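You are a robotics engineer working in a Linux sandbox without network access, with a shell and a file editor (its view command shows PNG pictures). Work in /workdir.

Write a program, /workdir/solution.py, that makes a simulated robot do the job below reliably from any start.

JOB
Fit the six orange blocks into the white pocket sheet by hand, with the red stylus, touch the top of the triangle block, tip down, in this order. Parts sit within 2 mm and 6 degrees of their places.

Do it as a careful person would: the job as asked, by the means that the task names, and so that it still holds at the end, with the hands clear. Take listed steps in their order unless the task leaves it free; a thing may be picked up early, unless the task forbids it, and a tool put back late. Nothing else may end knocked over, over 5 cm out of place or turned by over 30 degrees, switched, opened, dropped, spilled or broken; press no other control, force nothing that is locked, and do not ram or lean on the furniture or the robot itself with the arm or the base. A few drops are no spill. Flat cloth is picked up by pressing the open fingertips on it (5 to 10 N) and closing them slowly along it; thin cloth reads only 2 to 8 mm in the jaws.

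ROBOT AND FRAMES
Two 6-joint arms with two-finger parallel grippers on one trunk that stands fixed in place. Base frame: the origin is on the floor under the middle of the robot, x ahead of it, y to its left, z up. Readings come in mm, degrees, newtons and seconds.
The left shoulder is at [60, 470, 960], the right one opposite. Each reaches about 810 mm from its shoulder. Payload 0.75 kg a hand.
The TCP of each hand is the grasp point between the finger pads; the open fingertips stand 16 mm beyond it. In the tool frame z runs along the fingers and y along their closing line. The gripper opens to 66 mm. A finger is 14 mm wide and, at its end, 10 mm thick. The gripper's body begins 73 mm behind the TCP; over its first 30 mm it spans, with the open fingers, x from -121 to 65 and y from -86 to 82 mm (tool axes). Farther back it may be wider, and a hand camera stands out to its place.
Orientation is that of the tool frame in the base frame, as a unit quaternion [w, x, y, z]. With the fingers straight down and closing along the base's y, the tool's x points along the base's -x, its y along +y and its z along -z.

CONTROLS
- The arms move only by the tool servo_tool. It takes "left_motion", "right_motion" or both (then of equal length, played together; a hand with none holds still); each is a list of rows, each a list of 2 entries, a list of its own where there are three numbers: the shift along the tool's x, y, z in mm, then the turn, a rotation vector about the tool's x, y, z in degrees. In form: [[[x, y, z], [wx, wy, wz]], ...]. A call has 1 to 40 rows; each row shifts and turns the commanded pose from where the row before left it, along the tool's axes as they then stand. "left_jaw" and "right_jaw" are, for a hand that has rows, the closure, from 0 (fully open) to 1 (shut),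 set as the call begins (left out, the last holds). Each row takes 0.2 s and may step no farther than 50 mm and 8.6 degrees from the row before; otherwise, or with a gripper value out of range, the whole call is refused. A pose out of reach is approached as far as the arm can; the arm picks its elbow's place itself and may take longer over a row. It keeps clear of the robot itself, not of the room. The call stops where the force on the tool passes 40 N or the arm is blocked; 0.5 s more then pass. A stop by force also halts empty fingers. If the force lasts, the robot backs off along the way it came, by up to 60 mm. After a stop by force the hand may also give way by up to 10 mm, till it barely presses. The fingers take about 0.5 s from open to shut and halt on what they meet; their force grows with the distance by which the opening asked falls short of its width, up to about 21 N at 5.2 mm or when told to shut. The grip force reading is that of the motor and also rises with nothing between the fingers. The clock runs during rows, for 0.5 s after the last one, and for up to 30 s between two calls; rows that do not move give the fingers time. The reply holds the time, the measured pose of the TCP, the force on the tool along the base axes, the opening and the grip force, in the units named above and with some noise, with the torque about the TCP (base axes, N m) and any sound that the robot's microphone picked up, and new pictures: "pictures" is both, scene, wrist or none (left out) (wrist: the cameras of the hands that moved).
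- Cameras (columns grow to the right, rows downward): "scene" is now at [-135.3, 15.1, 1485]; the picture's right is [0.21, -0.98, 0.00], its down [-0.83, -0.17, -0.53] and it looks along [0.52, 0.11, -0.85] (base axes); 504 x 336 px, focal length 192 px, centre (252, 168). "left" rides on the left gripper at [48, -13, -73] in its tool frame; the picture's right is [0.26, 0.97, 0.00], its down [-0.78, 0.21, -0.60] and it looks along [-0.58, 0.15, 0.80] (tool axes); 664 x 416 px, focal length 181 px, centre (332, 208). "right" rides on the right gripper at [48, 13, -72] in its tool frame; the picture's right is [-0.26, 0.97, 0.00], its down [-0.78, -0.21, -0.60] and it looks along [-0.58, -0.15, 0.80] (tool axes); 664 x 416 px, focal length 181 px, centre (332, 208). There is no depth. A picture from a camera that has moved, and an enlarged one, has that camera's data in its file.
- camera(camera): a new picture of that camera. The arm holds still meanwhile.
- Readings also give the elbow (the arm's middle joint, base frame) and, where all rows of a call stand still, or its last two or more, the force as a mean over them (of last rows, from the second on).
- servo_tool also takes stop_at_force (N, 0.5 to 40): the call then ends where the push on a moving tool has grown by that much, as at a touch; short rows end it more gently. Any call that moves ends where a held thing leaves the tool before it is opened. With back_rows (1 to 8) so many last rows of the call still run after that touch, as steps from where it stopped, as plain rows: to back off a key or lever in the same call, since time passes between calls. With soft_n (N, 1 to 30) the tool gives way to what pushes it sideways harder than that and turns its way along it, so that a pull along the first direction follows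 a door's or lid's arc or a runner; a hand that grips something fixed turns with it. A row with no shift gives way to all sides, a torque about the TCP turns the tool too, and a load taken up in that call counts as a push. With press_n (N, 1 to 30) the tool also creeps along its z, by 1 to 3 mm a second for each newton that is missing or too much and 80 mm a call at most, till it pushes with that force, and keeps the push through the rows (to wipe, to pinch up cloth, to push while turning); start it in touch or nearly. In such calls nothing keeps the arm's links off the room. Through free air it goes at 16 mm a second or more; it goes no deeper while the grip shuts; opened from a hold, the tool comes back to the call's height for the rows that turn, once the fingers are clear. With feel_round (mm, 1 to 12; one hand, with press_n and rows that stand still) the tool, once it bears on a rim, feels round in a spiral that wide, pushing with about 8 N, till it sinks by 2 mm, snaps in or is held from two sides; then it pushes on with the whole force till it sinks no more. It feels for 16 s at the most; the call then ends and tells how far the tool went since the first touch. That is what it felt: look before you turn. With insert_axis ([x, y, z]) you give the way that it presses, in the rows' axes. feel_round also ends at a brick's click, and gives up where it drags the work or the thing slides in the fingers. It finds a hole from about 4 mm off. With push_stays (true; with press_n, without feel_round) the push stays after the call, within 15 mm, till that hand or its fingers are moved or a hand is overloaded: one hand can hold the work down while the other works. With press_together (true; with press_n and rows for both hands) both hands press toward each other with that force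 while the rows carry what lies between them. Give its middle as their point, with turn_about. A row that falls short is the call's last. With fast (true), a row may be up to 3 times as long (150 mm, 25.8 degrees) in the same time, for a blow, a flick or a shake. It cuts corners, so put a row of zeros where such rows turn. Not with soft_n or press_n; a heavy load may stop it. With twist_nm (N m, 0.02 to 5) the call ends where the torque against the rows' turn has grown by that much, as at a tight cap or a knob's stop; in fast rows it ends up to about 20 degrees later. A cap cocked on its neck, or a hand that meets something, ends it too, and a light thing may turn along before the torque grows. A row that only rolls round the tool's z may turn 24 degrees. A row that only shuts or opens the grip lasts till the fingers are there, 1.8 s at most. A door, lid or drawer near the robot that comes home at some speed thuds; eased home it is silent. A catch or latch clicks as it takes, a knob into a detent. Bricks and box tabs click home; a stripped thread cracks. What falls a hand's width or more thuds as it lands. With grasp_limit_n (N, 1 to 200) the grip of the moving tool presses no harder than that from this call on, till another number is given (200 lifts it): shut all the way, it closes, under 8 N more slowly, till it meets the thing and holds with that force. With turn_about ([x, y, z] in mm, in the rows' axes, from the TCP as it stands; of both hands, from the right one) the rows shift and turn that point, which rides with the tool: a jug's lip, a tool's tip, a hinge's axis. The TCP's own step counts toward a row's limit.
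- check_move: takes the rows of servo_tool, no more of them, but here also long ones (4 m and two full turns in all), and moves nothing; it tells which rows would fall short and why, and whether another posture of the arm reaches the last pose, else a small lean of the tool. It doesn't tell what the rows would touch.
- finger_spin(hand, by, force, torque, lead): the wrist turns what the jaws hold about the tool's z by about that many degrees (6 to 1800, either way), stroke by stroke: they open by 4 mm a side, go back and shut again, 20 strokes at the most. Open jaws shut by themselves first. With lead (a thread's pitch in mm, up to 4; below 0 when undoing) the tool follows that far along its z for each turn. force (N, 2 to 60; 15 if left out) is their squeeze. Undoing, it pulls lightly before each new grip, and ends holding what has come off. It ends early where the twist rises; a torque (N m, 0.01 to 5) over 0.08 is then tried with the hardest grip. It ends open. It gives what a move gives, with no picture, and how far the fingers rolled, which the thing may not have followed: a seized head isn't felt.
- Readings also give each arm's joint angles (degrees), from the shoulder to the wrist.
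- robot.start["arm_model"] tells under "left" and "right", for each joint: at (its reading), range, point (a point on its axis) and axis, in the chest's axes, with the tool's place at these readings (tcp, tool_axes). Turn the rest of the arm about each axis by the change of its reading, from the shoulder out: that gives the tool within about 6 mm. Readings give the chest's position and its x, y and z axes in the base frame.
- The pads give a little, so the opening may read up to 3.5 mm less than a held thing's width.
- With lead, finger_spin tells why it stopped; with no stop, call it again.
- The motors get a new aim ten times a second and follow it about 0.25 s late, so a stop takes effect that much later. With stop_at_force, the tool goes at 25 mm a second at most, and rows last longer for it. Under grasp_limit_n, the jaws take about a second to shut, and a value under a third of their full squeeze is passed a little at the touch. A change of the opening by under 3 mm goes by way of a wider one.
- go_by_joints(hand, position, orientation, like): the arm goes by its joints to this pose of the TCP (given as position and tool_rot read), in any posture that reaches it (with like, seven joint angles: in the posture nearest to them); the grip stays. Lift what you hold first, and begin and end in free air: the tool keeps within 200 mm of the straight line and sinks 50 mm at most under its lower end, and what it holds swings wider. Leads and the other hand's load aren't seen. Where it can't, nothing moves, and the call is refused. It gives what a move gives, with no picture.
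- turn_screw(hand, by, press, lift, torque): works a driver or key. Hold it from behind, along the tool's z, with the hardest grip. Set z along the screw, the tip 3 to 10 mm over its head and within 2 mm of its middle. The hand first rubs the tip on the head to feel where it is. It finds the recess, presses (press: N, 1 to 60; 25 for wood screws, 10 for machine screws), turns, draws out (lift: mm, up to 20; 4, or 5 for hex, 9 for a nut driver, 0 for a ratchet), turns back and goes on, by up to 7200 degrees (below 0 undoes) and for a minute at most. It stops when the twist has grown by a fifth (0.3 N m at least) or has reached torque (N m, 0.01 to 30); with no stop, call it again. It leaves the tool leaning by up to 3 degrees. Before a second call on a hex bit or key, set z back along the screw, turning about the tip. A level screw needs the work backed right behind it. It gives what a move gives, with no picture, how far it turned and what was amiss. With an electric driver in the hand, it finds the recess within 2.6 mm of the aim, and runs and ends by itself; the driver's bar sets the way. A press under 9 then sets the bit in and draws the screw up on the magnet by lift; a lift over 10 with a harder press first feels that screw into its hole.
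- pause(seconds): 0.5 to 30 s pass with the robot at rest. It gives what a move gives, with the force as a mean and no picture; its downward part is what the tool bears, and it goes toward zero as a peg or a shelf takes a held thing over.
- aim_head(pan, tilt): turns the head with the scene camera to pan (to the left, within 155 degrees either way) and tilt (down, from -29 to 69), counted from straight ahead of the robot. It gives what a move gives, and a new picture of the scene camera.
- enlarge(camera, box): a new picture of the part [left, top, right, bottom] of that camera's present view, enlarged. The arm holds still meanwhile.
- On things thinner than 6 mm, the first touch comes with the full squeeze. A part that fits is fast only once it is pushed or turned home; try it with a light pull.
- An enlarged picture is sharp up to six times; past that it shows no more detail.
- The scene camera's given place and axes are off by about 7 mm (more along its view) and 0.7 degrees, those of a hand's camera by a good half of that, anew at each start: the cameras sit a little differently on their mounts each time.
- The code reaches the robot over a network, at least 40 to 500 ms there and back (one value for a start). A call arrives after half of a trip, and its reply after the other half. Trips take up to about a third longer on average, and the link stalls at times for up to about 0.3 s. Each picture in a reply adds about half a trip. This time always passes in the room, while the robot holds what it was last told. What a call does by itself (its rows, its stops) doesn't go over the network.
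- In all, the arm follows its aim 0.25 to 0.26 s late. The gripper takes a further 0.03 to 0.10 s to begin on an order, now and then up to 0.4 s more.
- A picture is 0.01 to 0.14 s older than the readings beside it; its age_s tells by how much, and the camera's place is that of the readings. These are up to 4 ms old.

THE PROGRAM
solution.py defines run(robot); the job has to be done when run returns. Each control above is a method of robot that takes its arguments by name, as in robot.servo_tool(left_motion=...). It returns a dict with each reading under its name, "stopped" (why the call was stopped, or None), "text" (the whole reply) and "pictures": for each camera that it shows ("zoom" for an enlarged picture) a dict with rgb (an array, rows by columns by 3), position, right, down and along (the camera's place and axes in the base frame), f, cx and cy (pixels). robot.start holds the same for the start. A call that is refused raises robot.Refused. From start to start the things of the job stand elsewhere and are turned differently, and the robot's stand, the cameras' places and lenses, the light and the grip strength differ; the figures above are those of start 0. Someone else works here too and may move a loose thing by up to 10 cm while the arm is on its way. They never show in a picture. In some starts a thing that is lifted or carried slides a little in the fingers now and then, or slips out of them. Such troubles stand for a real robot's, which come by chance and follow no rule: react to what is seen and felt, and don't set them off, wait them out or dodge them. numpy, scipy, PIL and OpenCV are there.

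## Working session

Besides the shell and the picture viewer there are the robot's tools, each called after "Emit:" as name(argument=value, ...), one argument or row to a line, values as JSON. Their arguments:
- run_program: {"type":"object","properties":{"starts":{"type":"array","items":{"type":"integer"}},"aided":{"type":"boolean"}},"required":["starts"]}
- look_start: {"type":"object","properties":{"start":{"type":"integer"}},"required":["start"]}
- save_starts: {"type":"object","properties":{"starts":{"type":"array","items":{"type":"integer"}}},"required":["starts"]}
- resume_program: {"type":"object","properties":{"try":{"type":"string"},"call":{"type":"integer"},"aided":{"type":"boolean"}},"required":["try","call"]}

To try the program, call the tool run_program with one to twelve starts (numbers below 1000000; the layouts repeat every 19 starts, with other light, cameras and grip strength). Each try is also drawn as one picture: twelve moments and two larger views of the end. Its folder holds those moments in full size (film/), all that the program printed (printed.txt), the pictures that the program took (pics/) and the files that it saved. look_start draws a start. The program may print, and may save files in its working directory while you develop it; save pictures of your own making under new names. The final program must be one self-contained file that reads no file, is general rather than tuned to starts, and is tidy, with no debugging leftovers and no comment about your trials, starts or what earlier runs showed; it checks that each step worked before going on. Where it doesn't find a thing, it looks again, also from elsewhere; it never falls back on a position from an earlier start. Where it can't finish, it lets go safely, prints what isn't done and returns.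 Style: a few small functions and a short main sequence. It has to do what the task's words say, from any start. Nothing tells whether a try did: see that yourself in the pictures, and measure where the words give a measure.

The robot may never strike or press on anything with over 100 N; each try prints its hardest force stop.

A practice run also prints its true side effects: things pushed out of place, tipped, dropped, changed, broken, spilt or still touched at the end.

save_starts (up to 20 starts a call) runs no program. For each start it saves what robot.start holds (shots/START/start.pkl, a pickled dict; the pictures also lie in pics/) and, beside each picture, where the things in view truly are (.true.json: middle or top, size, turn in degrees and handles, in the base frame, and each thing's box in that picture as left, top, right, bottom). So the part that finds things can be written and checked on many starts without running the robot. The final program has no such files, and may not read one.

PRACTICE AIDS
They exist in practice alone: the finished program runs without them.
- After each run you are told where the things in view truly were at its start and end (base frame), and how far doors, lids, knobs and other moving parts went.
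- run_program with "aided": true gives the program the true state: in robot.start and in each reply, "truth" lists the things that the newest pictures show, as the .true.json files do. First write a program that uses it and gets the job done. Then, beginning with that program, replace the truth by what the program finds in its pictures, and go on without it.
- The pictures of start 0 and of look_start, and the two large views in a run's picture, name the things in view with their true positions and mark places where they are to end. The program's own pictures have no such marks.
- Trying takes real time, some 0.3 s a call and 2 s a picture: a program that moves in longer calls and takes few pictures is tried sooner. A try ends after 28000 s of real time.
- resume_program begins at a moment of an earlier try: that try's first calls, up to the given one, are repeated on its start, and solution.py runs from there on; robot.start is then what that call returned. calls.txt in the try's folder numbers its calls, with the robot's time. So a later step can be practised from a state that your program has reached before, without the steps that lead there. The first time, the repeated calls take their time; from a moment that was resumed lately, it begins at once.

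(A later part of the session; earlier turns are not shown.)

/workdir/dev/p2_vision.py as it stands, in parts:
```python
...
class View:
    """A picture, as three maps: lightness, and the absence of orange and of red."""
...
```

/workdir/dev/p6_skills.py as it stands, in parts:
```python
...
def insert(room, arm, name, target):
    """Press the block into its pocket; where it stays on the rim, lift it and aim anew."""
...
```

View /workdir/tmp/a.png

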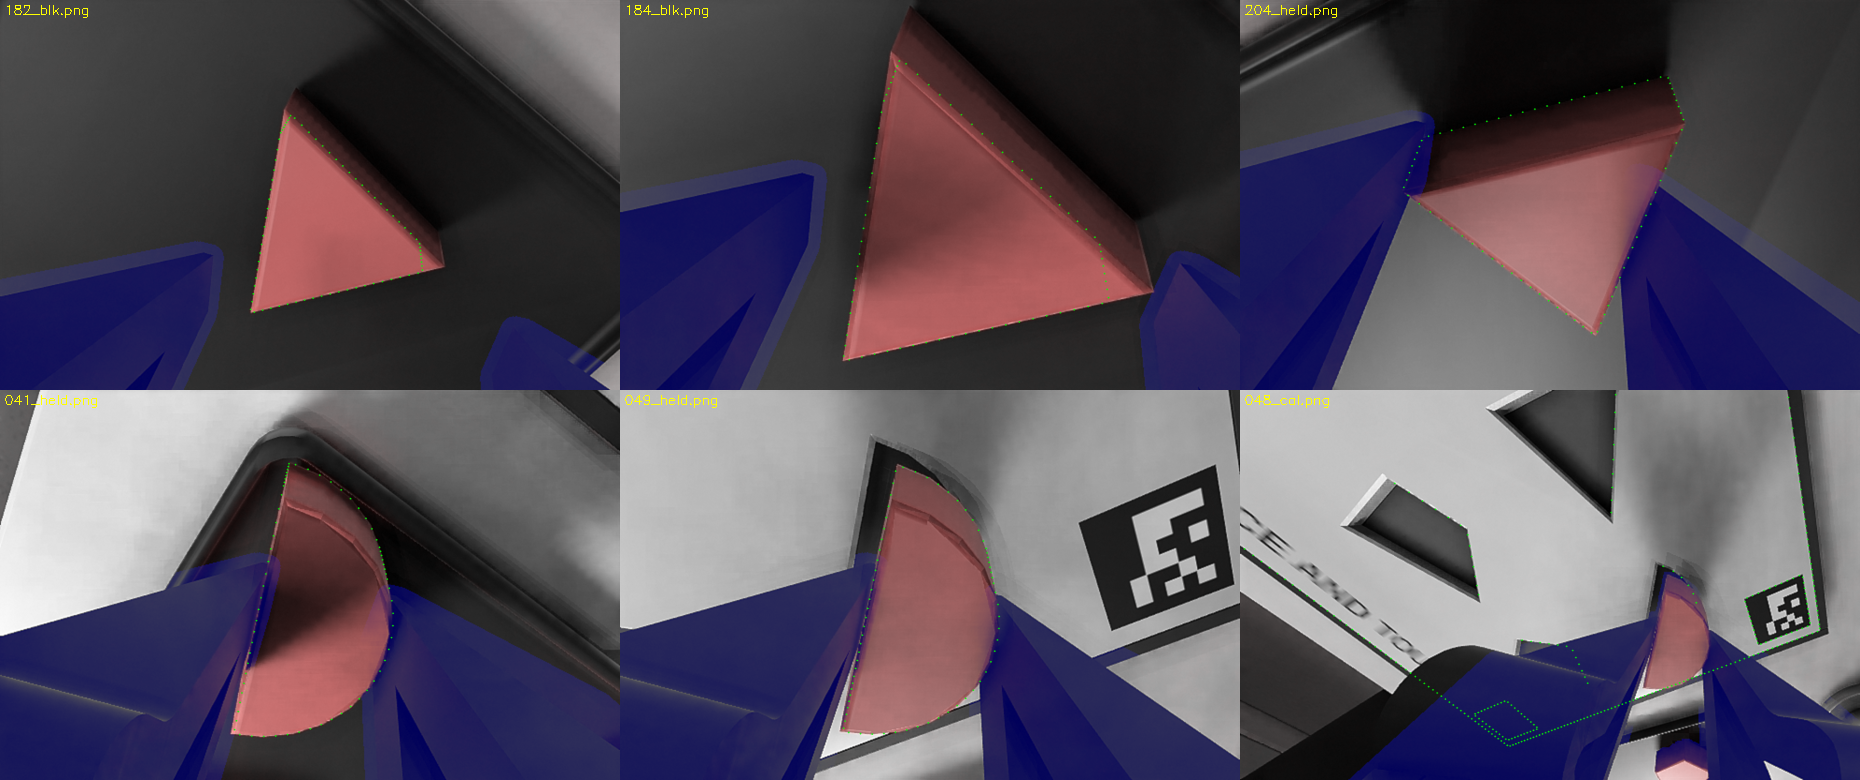

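```bash
cd /workdir && cat > tmp/lib.py <<'E'
import sys,pickle,cv2,glob,numpy as np,functools
sys.path.insert(0,'/workdir');import solution as S;from solution import *
@functools.lru_cache(3)
def load(run):return pickle.load(open(glob.glob('/workdir/runs/%s*'%run)[0]+'/calls.pkl','rb'))
def pic(run,n):
    p=dict(list(load(run)[1][n-1][2]['pictures'].values())[0]);p['rgb']=cv2.imdecode(p['rgb'],1);return p
E
cat > tmp/o1.py <<'E'
from lib import *
rows=[]
for run,n in (('016_start13',184),('016_start13',204),('016_start5',41),('015_start4',9),('015_start4',259),('015_start0',212)):
    p=pic(run,n);v=View(p);rgb=p['rgb'].astype(np.float32)
    sat=-v.orange/(rgb.max(2)+25)
    f=lambda a:cv2.applyColorMap(np.uint8(a.clip(0,255)),cv2.COLORMAP_TURBO)
    rows.append(np.vstack([cv2.resize(x,(320,210),interpolation=cv2.INTER_AREA) for x in (p['rgb'][...,::-1],f(-v.orange*1.275),f(sat*255))]))
    if n in(184,204):
        for x,y in ((480,150),(440,100),(330,200),(560,120)):print(n,rgb[y,x],v.orange[y,x],sat[y,x])
cv2.imwrite('/workdir/tmp/a.png',np.hstack(rows))
E
cd tmp; python3 o1.py
```

```text
184 [6. 4. 3.] -3.2442813 0.10465424
184 [13. 10. 10.] -1.2620773 0.03321256
184 [112.  52.  15.] -100.2312 0.7316146
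184 [23. 21. 21.] -2.65036 0.055215836
204 [64. 65. 65.] -2.7596207 0.030662451
204 [38. 14.  3.] -33.254715 0.5278526
204 [162.  99.  64.] -104.671326 0.5597397
204 [54. 54. 55.] -1.6698074 0.020872593
```

View /workdir/tmp/a.png

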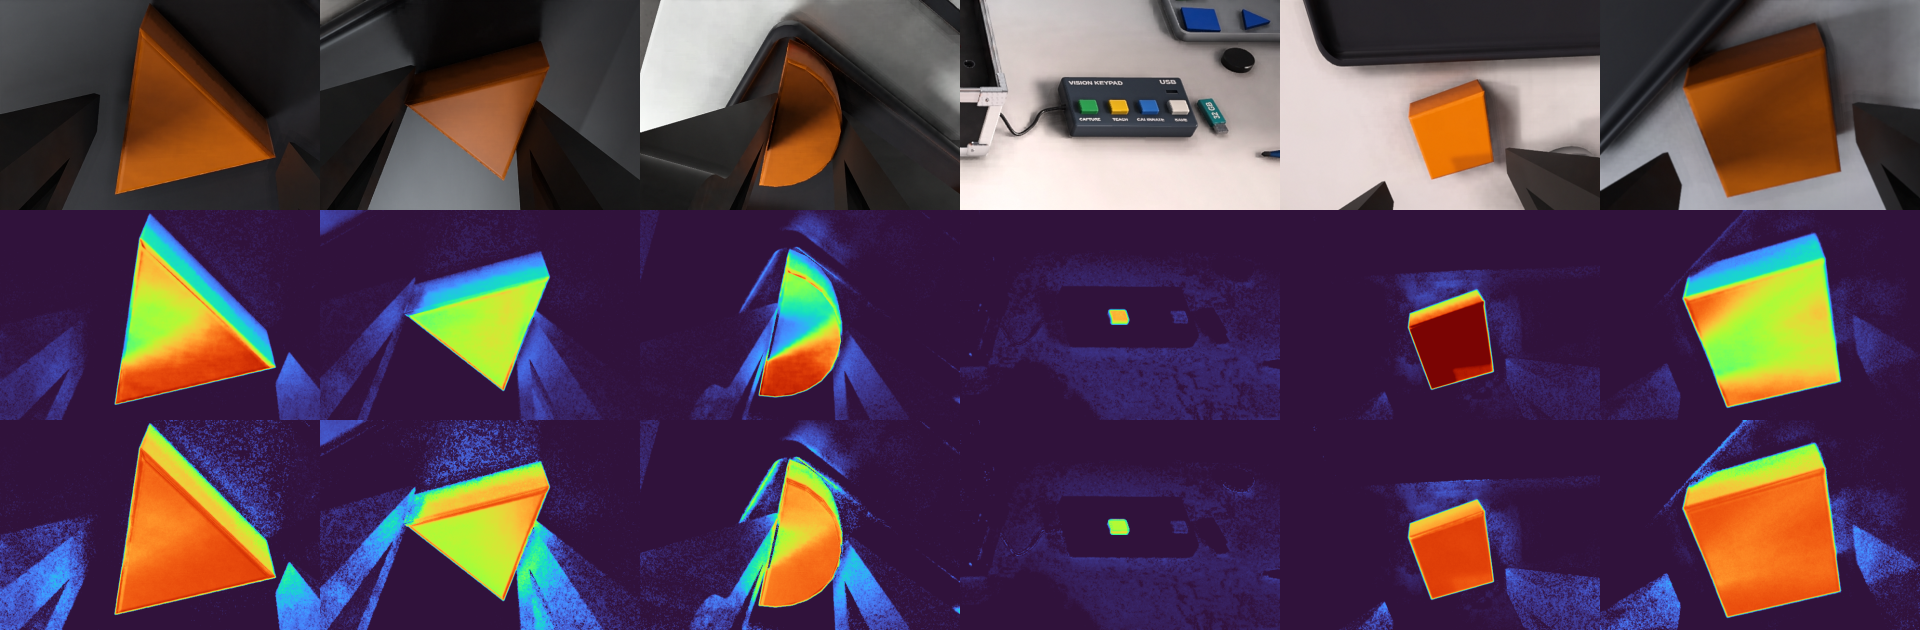

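```bash
cd /workdir && cat dev/p1_geometry.py dev/p2_vision.py
```

```text
"""Fit six blocks into the pocket sheet, then touch the triangle block with the stylus.

Lengths are in mm and angles in radians. A pose is a 4 x 4 matrix. Things are found by
fitting their outlines to the pictures; the sheet also serves to calibrate each arm.
"""
import itertools
from collections import namedtuple

import cv2
import numpy as np
from numpy.linalg import inv, norm
from scipy.ndimage import gaussian_filter1d, map_coordinates
from scipy.spatial.transform import Rotation

DEG = np.pi / 180


class Trouble(Exception):
    """A step did not work."""


# ---------------------------------------------------------------- geometry

def frame(shift=(0, 0, 0), turn=(0, 0, 0)):
    pose = np.eye(4)
    pose[:3, :3] = cv2.Rodrigues(np.array(turn, float))[0]
    pose[:3, 3] = shift
    return pose


def flat(x, y, z, yaw=0.0):
    return frame((x, y, z), (0, 0, yaw))


def step(six):
    return frame(six[:3], six[3:])


def twist(pose):
    return np.r_[pose[:3, 3], Rotation.from_matrix(pose[:3, :3]).as_rotvec()]


def carry(pose, points):
    return np.asarray(points, float) @ pose[:3, :3].T + pose[:3, 3]


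def raised(pose, height):
    return flat(0, 0, height) @ pose


def heading(pose):
    return np.arctan2(pose[1, 0], pose[0, 0])


def lean(pose):
    return np.arccos(min(1.0, pose[2, 2]))


def levelled(pose):
    return flat(*pose[:3, 3], heading(pose))


def spread(x, y, z, roll, pitch, yaw):
    """Covariance of a pose, from its deviations in mm and degrees."""
    return np.diag(np.square([x, y, z, roll * DEG, pitch * DEG, yaw * DEG]))


def arc(radius, count, first=0.0, last=None):
    angles = np.linspace(first, last or first + 2 * np.pi, count, endpoint=bool(last))
    return radius * np.c_[np.cos(angles), np.sin(angles)]


def rectangle(width, depth):
    return np.array([[-1, -1], [1, -1], [1, 1], [-1, 1]]) * [width / 2, depth / 2]


def ball(centre, radius):
    return centre + radius * np.vstack([np.eye(3), -np.eye(3)])


def at_height(outline, z):
    return np.c_[outline, np.full(len(outline), float(z))]


def normals(outline):
    sides = np.roll(outline, -1, 0) - outline
    return sides[:, ::-1] * [1, -1] / norm(sides, axis=1)[:, None]


def grown(outline, by):
    after = normals(outline)
    before = np.roll(after, 1, 0)
    return outline + by * (after + before) / (1 + (after * before).sum(1))[:, None]


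def outside(outline, points):
    """How far points lie outside a convex outline (below 0 inside)."""
    out = normals(outline)
    return (points[:, :2] @ out.T - (outline * out).sum(1)).max(1)


def joined(parts):
    return tuple(np.vstack(part) for part in zip(*parts))


def along(starts, ends, pitch):
    """Evenly spaced points on segments, with the segments' directions."""
    lengths = norm(ends - starts, axis=1)
    counts = np.round(lengths / pitch).astype(int)
    index = np.repeat(np.arange(len(counts)), counts)
    share = (np.arange(len(index)) - (np.cumsum(counts) - counts)[index] + 0.5) / counts[index]
    sides = (ends - starts)[index]
    return starts[index] + share[:, None] * sides, sides / lengths[index, None]


def around(ring, pitch):
    return along(ring, np.roll(ring, -1, 0), pitch)


# ---------------------------------------------------------------- the things

# A block: its outline, its pocket in the sheet, its symmetry, and the lines (in degrees) to
# grip it along: those that meet a flat side, and the less firm ones from corner to corner.
Shape = namedtuple("Shape", "outline pocket folds firm_grips corner_grips")
SHAPES = {
    "square": Shape(rectangle(34, 34), flat(-70, -36, 0, -33 * DEG), 4, (0, 90), ()),
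    "diamond": Shape(arc(1, 4) * [25, 15.5], flat(-70, 36, 0, 52 * DEG), 2, (58.2, 121.8), (0,)),
    "trapezoid": Shape(np.array([[-22, -12.5], [22, -12.5], [12, 12.5], [-12, 12.5]]),
                       flat(0, -36, 0, 28 * DEG), 1, (21.8, 90, 158.2), ()),
    "semicircle": Shape(arc(22, 17, 0, np.pi) - [0, 9.5], flat(70, 36, 0, -38 * DEG), 1, (90,), (11, 169)),
    "pentagon": Shape(arc(21, 5, np.pi / 2), flat(70, -36, 0, 92 * DEG), 5, (18, 54, 90, 126, 162), ()),
    "triangle": Shape(arc(23.5, 3, np.pi / 2), flat(0, 36, 0, 24 * DEG), 3, (30, 90, 150), ()),
}
BLOCK_HEIGHT, BEVEL = 18.0, 0.6
SHEET, SHEET_WHITE, SHEET_HEIGHT = rectangle(220, 210), rectangle(211.8, 201.8), 12.0
MARKERS = [rectangle(25.8, 25.8) + corner for corner in rectangle(176, 168)]
POCKET_DEPTH, POCKET_PLAY, CHAMFER = 6.0, 0.5, 1.05
TRAY, TRAY_FLOOR, TRAY_RIM = rectangle(200, 150), 4.0, 9.0
# The stylus and its stand both have their origin at the stylus's tip.
STYLUS_WIDTH, STYLUS_LENGTH = 12.5, 100.0
STAND_RADIUS, STAND_FLOOR, TUBE_RADIUS, BORE_RADIUS, TUBE_HEIGHT = 24.0, 8.0, 12.1, 7.5, 37.0
# The case behind the sheet, the knobs on it and the gear beside it: outline and height.
KEEP_OUT = [(rectangle(700, 500) + [-20, 407], 95), (rectangle(700, 400) + [-20, 420], 125),
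            (rectangle(700, 400) + [670, 370], 40)]
USUAL_TABLE_HEIGHT = 750.0
FINGER_TIP = np.array([3.5, 0.0, 16.0])


def block_corners(name, sunk=0.0):
    """Corners of the part of a block that stands above the given height."""
    outline = SHAPES[name].outline
    inner = grown(outline, -BEVEL)
    return np.vstack([at_height(inner, sunk), at_height(outline, sunk + BEVEL),
                      at_height(outline, BLOCK_HEIGHT - BEVEL), at_height(inner, BLOCK_HEIGHT)])


def rings(*radii_and_heights):
    return np.vstack([at_height(arc(radius, 24), z) for radius, z in radii_and_heights])


def stylus_corners(standing=False):
    """Corners of the red part of the stylus; in the stand, of the part that shows."""
    radius = STYLUS_WIDTH / 2
    lower = [(radius, TUBE_HEIGHT)] if standing else [(3, 6.5), (radius, 17)]
    return rings(*lower, (radius, STYLUS_LENGTH - 1.5), (radius - 1.5, STYLUS_LENGTH))


def finger_corners(gap, side):
    """Corners of a wedge-shaped finger, in the tool frame."""
    corners = [(-1.5, 0, 16), (8.5, 0, 16), (-1.5, 2.2, 16), (8.5, 2.2, 16), (-22, 5, -39), (30, 5, -39),
               (-22, 27, -39), (20, 27, -39), (-16, 5, -69), (20, 5, -69), (-16, 30, -69), (16, 30, -69)]
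    return np.add(corners, [0, gap / 2, 0]) * [1, side, 1]


# ---------------------------------------------------------------- vision
# A model maps a thing's pose in the camera to points on its edges and the edges' directions.
# Edges run counter-clockwise round what is darker (or, for coloured things, round the colour).

def solid(corners, pitch=2.0):
    def model(seen):
        points = carry(seen, corners)
        hull = cv2.convexHull(np.float32(points[:, :2] / points[:, 2:] * 1000),
                              clockwise=True, returnPoints=False).ravel()
        return around(corners[hull], pitch)
    return model


def sheet_model(seen, pitch=2.5):
    """The markers, the frame, and the near rims of the pockets, which hide their walls."""
    eye = inv(seen)[:3, 3]
    parts = [around(at_height(outline, 0), pitch) for outline in MARKERS + [SHEET_WHITE[::-1]]]
    for shape in SHAPES.values():
        wall = carry(shape.pocket, at_height(grown(shape.outline, POCKET_PLAY), 0))
        points, ways = around(wall, 1.6 * pitch)
        out = np.cross(ways, [0, 0, 1])
        slope = ((eye - points) * out).sum(1) / eye[2]
        points = points + CHAMFER * np.where(slope[:, None] > 1, out, [0, 0, -1])
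        parts.append((points[slope > 0], ways[slope > 0]))
    return joined(parts)


def sheet_sketch(seen):
    """All dark outlines of the sheet, for a rough search."""
    pockets = [carry(shape.pocket, at_height(shape.outline, 0)) for shape in SHAPES.values()]
    parts = [around(ring, 3) for ring in pockets + [at_height(m, 0) for m in MARKERS]]
    parts.append(around(at_height(SHEET_WHITE[::-1], 0), 8))
    return joined(parts)


def tray_model(seen):
    return solid(np.vstack([at_height(TRAY, 0), at_height(TRAY, TRAY_RIM)]), 5)(seen)


def stand_model(seen):
    """The foot and the tube. They are shiny, so either side of an edge may be the darker."""
    foot, ways = solid(rings((STAND_RADIUS, -STAND_FLOOR), (STAND_RADIUS, -0.5)), 4)(seen)
    sight = (inv(seen)[:3, 3] - foot)[:, :2]
    passed = foot[:, :2] + sight * (-(foot[:, :2] * sight).sum(1) / (sight ** 2).sum(1)).clip(0)[:, None]
    shown = norm(passed, axis=1) > TUBE_RADIUS + 1.5
    tube, sides = solid(rings((TUBE_RADIUS, 0), (TUBE_RADIUS, TUBE_HEIGHT)), 3)(seen)
    upright = abs(sides[:, 2]) > 0.5
    return joined([(foot[shown], ways[shown]), (tube[upright], sides[upright]),
                   around(rings((TUBE_RADIUS, TUBE_HEIGHT - 0.3)), 2),
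                   around(rings((BORE_RADIUS, TUBE_HEIGHT)), 2)])


def fingers_model(gap):
    """The outlines of the two fingertips, in a frame between the tips."""
    starts = np.array([[-15.8, 3, -30], [-5, 0, 0], [5, 2.2, 0]]) + [0, gap / 2, 0]
    ends = np.array([[-5, 0, 0], [5, 0, 0], [10, 13, -25]]) + [0, gap / 2, 0]
    mirror = [1, -1, 1]
    edges = along(np.vstack([ends, starts * mirror]), np.vstack([starts, ends * mirror]), 1.2)
    return lambda seen: edges


class View:
    """A picture, as three maps: lightness, and the absence of orange and of red."""

    def __init__(self, picture):
        rgb = picture["rgb"].astype(np.float32)
        grey = rgb.mean(2)
        pale = (np.ptp(rgb, axis=2) < 0.3 * grey) & (grey > 60) & (rgb.max(2) < 250)
        white = np.median(rgb[pale], 0) if pale.sum() > 500 else np.ones(3, np.float32)
        red, green, blue = np.moveaxis(rgb * white.mean() / white, 2, 0)
        self.light = 130 * np.log(grey + 60)
        self.orange = -np.minimum(red - blue, 3 * np.minimum(green - blue, red - green)).clip(0)
        self.red = -(red - green - 2 * (green - blue).clip(0)).clip(0)
        self.hidden = np.zeros(grey.shape, np.uint8)
        self.size = np.array(grey.shape[::-1])
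        self.lens = np.array([[picture["f"], 0, picture["cx"] - 0.5],
                              [0, picture["f"], picture["cy"] - 0.5], [0, 0, 1]])
        axes = np.c_[picture["right"], picture["down"], picture["along"]]
        self.pose = frame(picture["position"], Rotation.from_matrix(axes).as_rotvec())

    def pixels(self, seen, points):
        rays = carry(seen, points) @ self.lens.T
        return rays[:, :2] / np.maximum(rays[:, 2:], 1.0)

    def on_plane(self, pixels, height):
        rays = np.c_[pixels, np.ones(len(pixels))] @ inv(self.lens).T @ self.pose[:3, :3].T
        eye = self.pose[:3, 3]
        return eye + rays * (height - eye[2]) / np.minimum(rays[:, 2:], -1e-3)

    def hide(self, pose, corners, margin=0.01):
        """Mask what a convex solid in the room covers, and a margin (an angle) round it."""
        hull = cv2.convexHull(np.int32(self.pixels(inv(self.pose) @ pose, corners).clip(-9000, 9000)))
        cv2.fillConvexPoly(self.hidden, hull, 1)
        cv2.polylines(self.hidden, [hull], True, 1, int(2 * margin * self.lens[0, 0] + 1))

    def hide_colour(self, image):
        self.hidden |= cv2.dilate(np.uint8(image < -25), np.ones((7, 7)))

    def shows(self, pixels):
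        inside = ((pixels > 3) & (pixels < self.size - 4)).all(1)
        column, row = np.round(pixels).clip(0, self.size - 1).astype(int).T
        return inside & (self.hidden[row, column] == 0)


def scan(view, image, model, guesses, span, cell):
    """Slide each guess about in its own plane; give (contrast, pose) of each, the best first."""
    results = []
    for seen in guesses:
        points, ways = model(seen)
        eye = inv(seen)[:3, 3]
        out = np.cross(points - eye, ways)
        out *= 1.3 * cell / norm(out, axis=1)[:, None]
        probes = np.vstack([points + out, points - out])
        probes = (eye + (probes - eye) * eye[2] / (eye[2] - probes[:, 2:]))[:, :2] / cell
        low = np.floor(probes.min(0))
        column, row = np.round(probes - low).astype(int).T
        kernel = np.zeros((row.max() + 1, column.max() + 1), np.float32)
        np.add.at(kernel, (row, column), np.repeat([1, -1], len(points)) / len(points))
        cells = int(span / cell)
        grid = np.array([[cell, 0, (low[0] - cells) * cell], [0, cell, (low[1] - cells) * cell], [0, 0, 1]])
        plan = cv2.warpPerspective(image, view.lens @ seen[:3, [0, 1, 3]] @ grid,
                                   (kernel.shape[1] + 2 * cells, kernel.shape[0] + 2 * cells),
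                                   flags=cv2.INTER_LINEAR | cv2.WARP_INVERSE_MAP)
        _, score, _, best = cv2.minMaxLoc(cv2.matchTemplate(plan, kernel, cv2.TM_CCORR))
        results.append((score, seen @ flat(*(np.array(best) - cells) * cell, 0)))
    return sorted(results, key=lambda result: -result[0])


def relief(view, width):
    """Lightness relative to the surroundings, between -1 and 1, and 0 where hidden."""
    clear = np.float32(view.hidden == 0)
    near = cv2.GaussianBlur(view.light * clear, (0, 0), width)
    near /= cv2.GaussianBlur(clear, (0, 0), width) + 1e-3
    return np.tanh((view.light - near) / 25) * clear


def nearest_edges(image, pixels, across, reach, signed):
    """Offset and strength of the steepest rise (unsigned: or fall) of the image along each line."""
    offsets = np.arange(-reach - 2, reach + 2.01, 0.5)
    lines = pixels[:, None] + offsets[:, None] * across[:, None]
    values = map_coordinates(image, [lines[..., 1], lines[..., 0]], order=1, mode="nearest")
    rise = 2 * gaussian_filter1d(values, 1.8, axis=1, order=1, mode="nearest")
    rise = rise if signed else 2 * abs(rise)
    peak = rise[:, 4:-4].argmax(1) + 4
    before, top, after = (rise[np.arange(len(peak)), peak + k] for k in (-1, 0, 1))
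    offset = offsets[peak] + 0.25 * (before - after) / np.minimum(before - 2 * top + after, -1e-6)
    return offset, np.where((top >= before) & (top >= after), top, 0)


# A fit: the share of the model's edges that were met, its pose in the camera, and the covariance.
Fit = namedtuple("Fit", "share seen cov")


def best_of(fits):
    return max(fits, key=lambda result: result.share)


def fit(view, image, model, expected, cov, start=None, reach=5.0, signed=True):
    """Move a pose, expected with the given covariance, till the model meets the image's edges."""
    seen = expected if start is None else start
    prior = inv(cov)
    for radius in np.geomspace(max(reach, 2.0), 2.0, 5):
        points, ways = model(seen)
        pixels = view.pixels(seen, points)
        keep = view.shows(pixels)
        if keep.sum() < 15:
            return Fit(0.0, expected, cov)
        points, pixels = points[keep], pixels[keep]
        across = (view.pixels(seen, points + 0.01 * ways[keep]) - pixels)[:, ::-1] * [-100, 100]
        scale = norm(across, axis=1) + 1e-9
        across /= scale[:, None]
        offset, strength = nearest_edges(image, pixels, across, radius, signed)
        goal, found, weight = (pixels * across).sum(1) + offset, strength > 6, np.minimum(scale / 1.5, 1)
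        for _ in range(3):
            miss = (view.pixels(seen, points) * across).sum(1) - goal
            x, y, z = carry(seen, points).T
            pull = np.c_[across, -(across[:, 0] * x + across[:, 1] * y) / z] @ seen[:3, :3]
            pull *= view.lens[0, 0] / z[:, None]
            slopes = np.c_[pull, np.cross(points, pull)]
            weighted = slopes.T * found * weight / (1 + (3 * miss / radius) ** 2) ** 2
            information = weighted @ slopes + prior
            change = weighted @ miss + prior @ twist(inv(expected) @ seen)
            seen = seen @ step(-np.linalg.solve(information, change))
    return Fit(np.average(found & (abs(miss) < 0.9), weights=weight), seen, inv(information))


def presence(image):
    """A colour map flattened to 0 (without the colour) and -1 (with it)."""
    return (image / 50 + 0.4).clip(-1, 0)


def blobs(view, image, height):
    """Middles and radii of the coloured patches, on a plane at the given height."""
    count, labels = cv2.connectedComponents(np.uint8(image < -35))
    for label in range(1, count):
        pixels = np.argwhere(labels == label)[:, ::-1]
        if len(pixels) >= 6:
            points = view.on_plane(pixels, height)
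            middle = (points.min(0) + points.max(0)) / 2
            yield middle, norm(points - middle, axis=1).max()


def match(view, image, corners, guesses, span, cov):
    """The best fit of a coloured solid near the guessed poses: its share and its pose in the room."""
    model = solid(corners)
    seen = [inv(view.pose) @ guess for guess in guesses]
    pixel = norm(seen[0][:3, 3]) / view.lens[0, 0]
    rough = scan(view, presence(image), model, seen, span, 1.2)[:3]
    best = best_of(fit(view, image, model, pose, cov, reach=3 / pixel) for _, pose in rough)
    return best.share, view.pose @ best.seen


def enlarged(robot, camera, pose, points):
    """A picture enlarged round the given points, for a camera with this pose."""
    whole = robot.start["pictures"][camera]
    size = np.array(whole["rgb"].shape[1::-1])
    seen = carry(inv(pose), points)
    pixels = seen[:, :2] / np.maximum(seen[:, 2:], 5) * whole["f"] + [whole["cx"], whole["cy"]]
    low, high = pixels.min(0).clip(0, size), pixels.max(0).clip(0, size)
    half = size / 2 * np.clip(((high - low) / size).max(), 1 / 6, 1)
    centre = np.clip((low + high) / 2, half, size - half)
    box = np.round(np.r_[centre - half, centre + half]).astype(int).tolist()
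    return robot.enlarge(camera=camera, box=box)["pictures"]["zoom"]
```

```bash
cd /workdir && cat dev/p3_arm.py dev/p4_survey.py
```

```text
# ---------------------------------------------------------------- the arms
# Joints: shoulder turn, upper arm's lean, elbow's bend, forearm roll, wrist bend, wrist roll.

UPPER_ARM, FOREARM, HAND = 305.9, 300.0, 199.7
LOWEST_JOINTS = np.array([-120, -60, 17, -120, 10, -165]) * DEG
HIGHEST_JOINTS = np.array([120, 80, 160, 120, 104, 165]) * DEG
FULL_GAP = 66.0
# Deviations of the errors in an arm's readings: joints, shoulder, and the camera's mount.
ERRORS_AT_FIRST = np.r_[np.array([2, 1.5, 1.5, 4, 3, 4]) * DEG, [12] * 3, [4] * 3, [0.4 * DEG] * 3]
ERRORS_PER_MOVE = np.r_[[0.2 * DEG] * 6, [1.2] * 3, [0] * 6]


def about_y(angle):
    return frame(turn=(0, angle, 0))


def tool_pose(joints):
    """The tool's pose from the shoulder."""
    turn, upper, elbow, roll, bend, spin = joints
    return (flat(0, 0, 0, turn) @ about_y(upper) @ frame((0, 0, UPPER_ARM), (0, elbow, 0))
            @ flat(0, 0, FOREARM, roll) @ about_y(bend) @ flat(0, 0, HAND, spin))


def joints_for(poses):
    """The joints for poses from the shoulder; out of reach, the nearest with a bent elbow."""
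    x, y, z = (poses[..., :3, 3] - HAND * poses[..., :3, 2]).T
    cosine = (x * x + y * y + z * z - UPPER_ARM ** 2 - FOREARM ** 2) / (2 * UPPER_ARM * FOREARM)
    turn, elbow = np.arctan2(y, x), np.arccos(np.clip(cosine, -1, np.cos(12 * DEG)))
    upper = (np.arctan2(np.hypot(x, y), z)
             - np.arctan2(FOREARM * np.sin(elbow), UPPER_ARM + FOREARM * np.cos(elbow)))
    forearm = Rotation.from_euler("ZY", np.transpose([turn, upper + elbow]))
    rest = (forearm.inv().as_matrix() @ poses[..., :3, :3]).T
    return np.transpose([turn, upper, elbow, np.arctan2(rest[2, 1], rest[2, 0]),
                         np.arccos(rest[2, 2].clip(-1, 1)), np.arctan2(rest[1, 2], -rest[0, 2])])


def between(first, last, share):
    """Joints on the straight way between two postures; the wrist roll keeps inside its range."""
    start, end = tool_pose(first), tool_pose(last)
    axis = start[:3, 2] + share * (end[:3, 2] - start[:3, 2])
    pose = frame(start[:3, 3] + share * (end[:3, 3] - start[:3, 3]))
    pose[:3, 2] = axis / norm(axis)
    return np.r_[joints_for(pose)[:5], first[5] + share * (last[5] - first[5])]


def route(first, last, pace):
    """Joints for the rows between two postures, each row at most so many mm and 6 degrees."""
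    poses = [tool_pose(between(first, last, share)) for share in np.linspace(0, 1, 11)]
    steps = np.array([twist(inv(a) @ b) for a, b in zip(poses, poses[1:])])
    count = 10 * max(norm(steps[:, :3], axis=1).max() / pace, norm(steps[:, 3:], axis=1).max() / (6 * DEG))
    return [between(first, last, share) for share in np.linspace(0, 1, int(count) + 2)[1:]]


def lead(joints, sense):
    """How far the motors must aim beyond these joints, turning in the given senses (-1 to 1)."""
    reach = UPPER_ARM * np.sin(joints[1]) + FOREARM * np.sin(joints[1] + joints[2])
    sag = np.array([0, 0.33 - 0.0034 * reach, -0.42, 0, 0, 0])
    friction = np.array([0.25, 0.0017 * reach, 0.5, 0.17, 0.17, 0.27])
    return (sag + friction * sense) * DEG


def rows_between(first, last):
    """Rows of servo_tool from one aim to another, split where one would be too long."""
    six = twist(inv(tool_pose(first)) @ tool_pose(last))
    if norm(six[:3]) < 45 and norm(six[3:]) < 8 * DEG:
        return [[six[:3].tolist(), (six[3:] / DEG).tolist()]]
    return rows_between(first, (first + last) / 2) + rows_between((first + last) / 2, last)


def pointing(tilt):
    """A tool that points down, tilted toward +x; its camera is on the -x side."""
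    return about_y(np.pi - tilt)


class Arm:
    """An arm with its camera. The errors of its readings are tracked by a Kalman filter."""

    def __init__(self, robot, side):
        self.robot, self.side = robot, side
        start = robot.start
        self.shoulder = np.add(start["chest position"], start["arm_model"][side]["point"][1])
        self.errors = np.zeros(15)
        self.cov = np.diag(ERRORS_AT_FIRST ** 2)
        self.note(start)
        self.mount = inv(frame(self.shoulder) @ tool_pose(self.joints)) @ View(start["pictures"][side]).pose
        self.origin = None
        self.hold(None)
        self.anchor()

    def note(self, reply):
        turn = Rotation.from_quat(np.roll(reply[self.side + "_tool_rot"], -1)).as_rotvec()
        self.joints = joints_for(frame(reply[self.side + "_position"] - self.shoulder, turn))
        self.gap, self.angles = reply[self.side + "_finger_gap"], list(reply[self.side + "_joint angles"])

    def tool(self, joints=None, errors=None):
        joints = self.joints if joints is None else joints
        errors = self.errors if errors is None else errors
        return frame(self.shoulder + errors[6:9]) @ tool_pose(joints + errors[:6])

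    def eye(self, errors=None):
        """The camera's pose in the tool frame."""
        return self.mount @ step((self.errors if errors is None else errors)[9:])

    def hold(self, pose, corners=None):
        """Note the pose in the tool frame of what the fingers hold, or that they hold nothing."""
        self.in_view = None if pose is None else inv(self.eye()) @ pose
        self.load = np.zeros((0, 3)) if pose is None else carry(pose, corners)

    def held(self):
        return self.eye() @ self.in_view

    def posture(self, poses):
        return joints_for(frame(-self.shoulder - self.errors[6:9]) @ poses) - self.errors[:6]

    def reaches(self, poses, slack=0.0):
        joints = self.posture(poses)
        return ((joints > LOWEST_JOINTS - slack) & (joints < HIGHEST_JOINTS + slack)).all(-1)

    def anchor(self):
        """Make the commanded pose known: the rows that follow only say how it changes."""
        pose = frame(self.shoulder) @ tool_pose(self.joints + lead(self.joints, 0))
        self.wanted, self.aim = self.joints, self.joints + lead(self.joints, 0)
        self.sense, self.bias = np.zeros(6), np.zeros(6)
        self.note(self.robot.go_by_joints(
            hand=self.side, position=pose[:3, 3].tolist(), like=self.angles,
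            orientation=np.roll(Rotation.from_matrix(pose[:3, :3]).as_quat(), 1).tolist()))

    def follow(self, way, **options):
        """Lead the joints through a series of postures, making up for their sag and friction."""
        rows, before = [], self.joints
        for joints in way:
            self.sense = (self.sense + (joints - self.wanted) / (0.02 * DEG)).clip(-1, 1)
            aim = joints + lead(joints, self.sense) + self.bias
            rows += rows_between(self.aim, aim)
            self.wanted, self.aim = joints, aim
        for first in range(0, len(rows), 40):
            reply = self.robot.servo_tool(**{self.side + "_motion": rows[first:first + 40]}, **options)
            self.note(reply)
            if reply["stopped"]:
                break
        moved = min(1.0, abs(self.joints - before).max() / (20 * DEG))
        self.bias *= 1 - moved
        self.cov += (0.05 + moved) * np.diag(ERRORS_PER_MOVE ** 2)
        if reply["stopped"] or abs(self.wanted - self.joints).max() > 5 * DEG:
            log("LAG", (self.wanted - self.joints) / DEG, self.joints / DEG)  #D
            self.anchor()
            raise Trouble(f"the {self.side} arm fell short: {reply['stopped'] or 'out of reach'}")

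    def move(self, goal, pace=30.0):
        """Go straight to a pose, by so many mm a row."""
        self.follow(route(self.wanted, self.posture(goal), pace))

    def approach(self, goal):
        """Come down to a pose with each joint turning as it will on the way further down.
        Friction then holds the joints back alike each time, so the rest can be learnt."""
        above, there = self.posture(raised(goal, 5)), self.posture(goal)
        back = above - 0.4 * DEG * np.where(there < above - 0.02 * DEG, -1, 1)
        way = [*route(self.wanted, (back + above) / 2, 20), back, above, *route(above, there, 2.5)]
        self.follow([*way, there, there])
        self.bias = (self.bias + 0.7 * (there - self.joints)).clip(-1.5 * DEG, 1.5 * DEG)

    def miss(self, goal):
        """How far the fingertips are from their place: sideways (with the turn), and in height."""
        tips = FINGER_TIP + at_height(rectangle(30, 30), 0)
        off = carry(self.tool(), tips) - carry(goal, tips)
        return norm(off[:, :2], axis=1).max(), abs(off[:, 2].mean())

    def settle(self, goal, within):
        """Approach a pose a few times, till the fingertips rest within so many mm of their place."""
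        if not self.reaches(goal, 2 * DEG):
            raise Trouble(f"the {self.side} arm does not reach there")
        for extra in (0, 0, 0.2, 0.4, 0.6):
            self.approach(goal)
            sideways, height = self.miss(goal)
            log("   settle %.2f %.2f" % (sideways, height), (self.posture(goal) - self.joints) / DEG)  #D
            if sideways < within + extra and height < within + extra + 0.5:
                break

    def sink(self, goal):
        """Go slowly to a pose just below, and come to rest."""
        there = self.posture(goal)
        self.follow([*route(self.wanted, there, 3.5), there, there])

    def grip(self, gap):
        self.sense[:3] *= 0.4
        self.follow([self.wanted] * 4, **{self.side + "_jaw": float(np.clip(1 - gap / FULL_GAP, 0, 1))})

    def look(self, points=None):
        """A picture from the hand, enlarged round the given points, with the fingers masked."""
        if points is None:
            picture = self.robot.camera(camera=self.side)["pictures"][self.side]
        else:
            picture = enlarged(self.robot, self.side, self.tool() @ self.eye(), points)
        view = View(picture)
        self.joints = joints_for(frame(-self.shoulder) @ view.pose @ inv(self.mount))
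        view.pose = self.tool() @ self.eye()
        for side in (-1, 1):
            view.hide(self.tool(), finger_corners(self.gap, side), 1 * DEG)
        return view

    def calibrate(self, view, model, seen_with, starts, enough):
        """Fit a thing whose pose in the camera depends on the errors, and learn them from it."""
        expected = seen_with(self.errors)
        slopes = np.transpose([twist(inv(expected) @ seen_with(self.errors + 1e-4 * unit)) * 1e4
                               for unit in np.eye(15)])
        cov = slopes @ self.cov @ slopes.T + spread(0.02, 0.02, 0.02, 0.01, 0.01, 0.01)
        fits = [fit(view, view.light, model, expected, cov, start, 7) for start in starts]
        result = best_of(fits)
        before = self.tool()  #D
        if result.share >= enough:
            gain = self.cov @ slopes.T @ inv(cov)
            self.errors += gain @ twist(inv(expected) @ result.seen)
            self.cov -= gain @ (cov - result.cov) @ gain.T
        log("  calib %s share %.2f" % (self.side, result.share), np.array([r.share for r in fits]), self.tool()[:3, 3] - before[:3, 3], twist(self.tool() @ inv(before))[3:] / DEG)  #D
        draw(view, model, result.seen, "cal")  #D
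        return result.share >= enough


# ---------------------------------------------------------------- the room

def close_views(camera, spots):
    """Pair each spot with an enlarged picture that shows it."""
    views = []
    for middle, radius in spots:
        points = ball(middle, radius + 12)
        shown = [view for view in views if view.shows(view.pixels(inv(view.pose), points)).all()]
        if not shown:
            views.append(camera.look(np.vstack([ball(m, r + 15) for m, r in spots if norm(m - middle) < 150])))
        yield (shown or views[-1:])[0], middle, radius


class Room:
    """Where things are, as the head camera sees them, and how far the job has got."""

    def __init__(self, robot, arms):
        self.robot, self.arms = robot, arms
        self.sheet = self.case = self.tray = self.stand = self.stylus = None
        self.head, self.mount = np.eye(4), np.eye(4)
        self.loose, self.seated = {}, set()
        self.touched, self.attempts = False, []

    @property
    def table(self):
        return self.sheet[2, 3] - SHEET_HEIGHT

    def support(self, point):
        """The height of what a thing would lie on at this point."""
        for pose, outline, height in ((self.sheet, SHEET, SHEET_HEIGHT), (self.tray, TRAY, TRAY_FLOOR)):
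            if pose is not None and outside(outline, carry(inv(pose), [point]))[0] < 0:
                return self.table + height
        return self.table

    def pocket(self, name):
        """The pose of a block that sits in its pocket."""
        return raised(self.sheet @ SHAPES[name].pocket, -POCKET_DEPTH)

    def blocks(self):
        return {**self.loose, **{name: self.pocket(name) for name in self.seated}}

    def all_seen(self):
        return len(self.blocks()) == len(SHAPES) and self.stylus is not None

    def stylus_stands(self):
        return self.stylus is not None and lean(self.stylus) < 10 * DEG

    def undone(self):
        """The steps of the job that are left."""
        steps = [f"fit the {name} block" for name in SHAPES if name not in self.seated]
        steps += [] if self.touched else ["touch the triangle block"]
        return steps + ([] if self.stylus_stands() else ["put the stylus into its stand"])

    def within_reach(self, point):
        """Whether this point is near an arm, on the open part of the table."""
        return (point[0] > 100 and min(norm((point - arm.shoulder)[:2]) for arm in self.arms) < 800
                and all(outside(outline, carry(inv(self.case), [point]))[0] > -5 for outline, _ in KEEP_OUT))

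    def overview(self, pan, tilt):
        view = View(self.robot.aim_head(pan=pan, tilt=tilt)["pictures"]["scene"])
        self.head, view.pose = view.pose, view.pose @ self.mount
        return view

    def look(self, points):
        """A picture from the head, enlarged round the given points."""
        view = View(enlarged(self.robot, "scene", self.head @ self.mount, points))
        view.pose = view.pose @ self.mount
        return view

    def sheet_guesses(self, whole):
        if self.sheet is not None:
            yield self.sheet
        height = USUAL_TABLE_HEIGHT + SHEET_HEIGHT if self.sheet is None else self.sheet[2, 3]
        guesses = [inv(whole.pose) @ flat(420, 0, height, yaw * DEG) for yaw in range(0, 360, 6)]
        for _, seen in scan(whole, relief(whole, 4), sheet_sketch, guesses, 450, 3.5)[:4]:
            yield whole.pose @ seen

    def sheet_views(self):
        """A whole and an enlarged picture that show the sheet, and its pose in the camera."""
        for pan, tilt in ((0, 55), (20, 50), (-20, 60)):
            whole = self.overview(pan, tilt)
            for guess in self.sheet_guesses(whole):
                view = self.look(carry(guess, at_height(grown(SHEET, 25), 0)))
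                view.hide_colour(view.orange)
                guesses = [inv(view.pose) @ guess @ flat(0, 0, 0, yaw * DEG) for yaw in range(-4, 5, 2)]
                start = scan(view, relief(view, 12), sheet_sketch, guesses, 20, 1.5)[0][1]
                cov = spread(30, 30, 30, 3, 3, 5) if self.sheet is None else spread(9, 9, 0.01, 0.01, 0.01, 5)
                result = fit(view, view.light, sheet_model, start, cov, reach=6)
                log("sheet share %.2f" % result.share)  #D
                view.hidden[:] = 0
                if result.share > 0.6:
                    return whole, view, result.seen
        raise Trouble("the pocket sheet is not in view")

    def find_sheet(self):
        """Find the sheet and the blocks in it. That it lies level corrects the camera's axes."""
        whole, view, seen = self.sheet_views()
        if self.sheet is None:
            error = np.cross((view.pose @ seen)[:3, 2], [0, 0, 1])
            self.mount = frame(turn=view.pose[:3, :3].T @ error)
            view.pose, whole.pose = view.pose @ self.mount, whole.pose @ self.mount
            self.case = levelled(view.pose @ seen)
        self.sheet = levelled(view.pose @ seen)
        self.seated = {name for name in SHAPES if self.sits(view, name)}
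        return whole

    def sits(self, view, name):
        """Whether this block is seen to sit flat in its pocket."""
        expected = inv(view.pose) @ self.pocket(name)
        model = solid(block_corners(name, POCKET_DEPTH))
        result = fit(view, view.orange, model, expected, spread(0.6, 0.6, 2, 4, 4, 2))
        top = at_height(SHAPES[name].outline, BLOCK_HEIGHT)
        off = carry(inv(expected) @ result.seen, top) - top
        if result.share > 0.3: log("  sits? %s share %.2f xy %.1f z %.1f" % (name, result.share, abs(off[:, :2]).max(), off[:, 2].max()))  #D
        return result.share > 0.65 and abs(off[:, :2]).max() < 2 and off[:, 2].max() < 2

    def find_tray(self, whole):
        guesses = [inv(whole.pose) @ flat(420, 0, self.table, yaw * DEG) for yaw in range(0, 180, 4)]
        contrast, seen = scan(whole, relief(whole, 4), tray_model, guesses, 400, 3.5)[0]
        result = fit(whole, whole.light, tray_model, seen, spread(9, 9, 0.01, 0.01, 0.01, 5), reach=2)
        self.tray = whole.pose @ result.seen if contrast > 0.95 else None
        log("  tray %.2f" % contrast, (whole.pose @ result.seen)[:3, 3])  #D

    def find_blocks(self, camera, whole):
        """Look for the blocks whose places are not known."""
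        wanted = [name for name in SHAPES if name not in self.blocks()]
        spots = [(middle, radius) for middle, radius in blobs(whole, whole.orange, self.table + 12)
                 if wanted and self.within_reach(middle) and 8 < radius < 130
                 and all(norm(middle - pose[:3, 3]) + radius > 50 for pose in self.blocks().values())]
        matches = []
        for (view, middle, radius), name in itertools.product(close_views(camera, spots), wanted):
            guesses = [flat(*middle[:2], self.support(middle), yaw * DEG)
                       for yaw in range(0, 360 // SHAPES[name].folds, 8)]
            matches.append((*match(view, view.orange, block_corners(name), guesses, max(8, radius - 15),
                                   spread(5, 5, 1.5, 3, 3, 10)), name))
        for share, pose, name in sorted(matches, key=lambda found: -found[0]):
            apart = all(norm((pose - other)[:2, 3]) > 18 for other in self.blocks().values())
            if share > 0.55 and name not in self.loose and apart:
                self.loose[name] = levelled(pose)
                log("  %s %.2f" % (name, share), pose[:3, 3], "yaw %.1f lean %.1f" % (heading(pose) / DEG, lean(pose) / DEG), "next", max([m[0] for m in matches if m[2] != name and norm((m[1] - pose)[:2, 3]) < 18], default=0).__round__(2))  #D

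    def find_stylus(self, camera, whole):
        """Look for the stylus in its stand, first where that was seen last."""
        height = self.table + STAND_FLOOR + (TUBE_HEIGHT + STYLUS_LENGTH) / 2
        spots = [(middle, max(radius, 45)) for middle, radius in blobs(whole, whole.red, height)
                 if self.within_reach(middle) and radius > 12]
        if self.stand is not None:
            spots.sort(key=lambda spot: norm(spot[0] - self.stand[:3, 3]))
        for view, middle, radius in close_views(camera, spots):
            share, pose = match(view, view.red, stylus_corners(True), [flat(*middle[:2], self.table + STAND_FLOOR)],
                                radius, spread(5, 5, 1, 1, 1, 0.01))
            log("  stylus %.2f" % share, pose[:3, 3])  #D
            draw(view, solid(stylus_corners(True)), inv(view.pose) @ pose, "sty")  #D
            if share > 0.5:
                self.stand = self.stylus = levelled(pose)
                return

    def find_things(self, camera, whole):
        self.find_blocks(camera, whole)
        if self.stylus is None:
            self.find_stylus(camera, whole)

    def survey(self):
        """Find everything anew with the head camera."""
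        whole = self.find_sheet()
        self.touched &= len(self.seated) == len(SHAPES)
        self.loose, self.stylus = {}, None
        self.find_tray(whole)
        self.find_things(self, whole)
        log("survey: sheet", self.sheet[:3, 3], "%.2f" % (heading(self.sheet) / DEG), "seated", sorted(self.seated), "loose", sorted(self.loose))  #D
```

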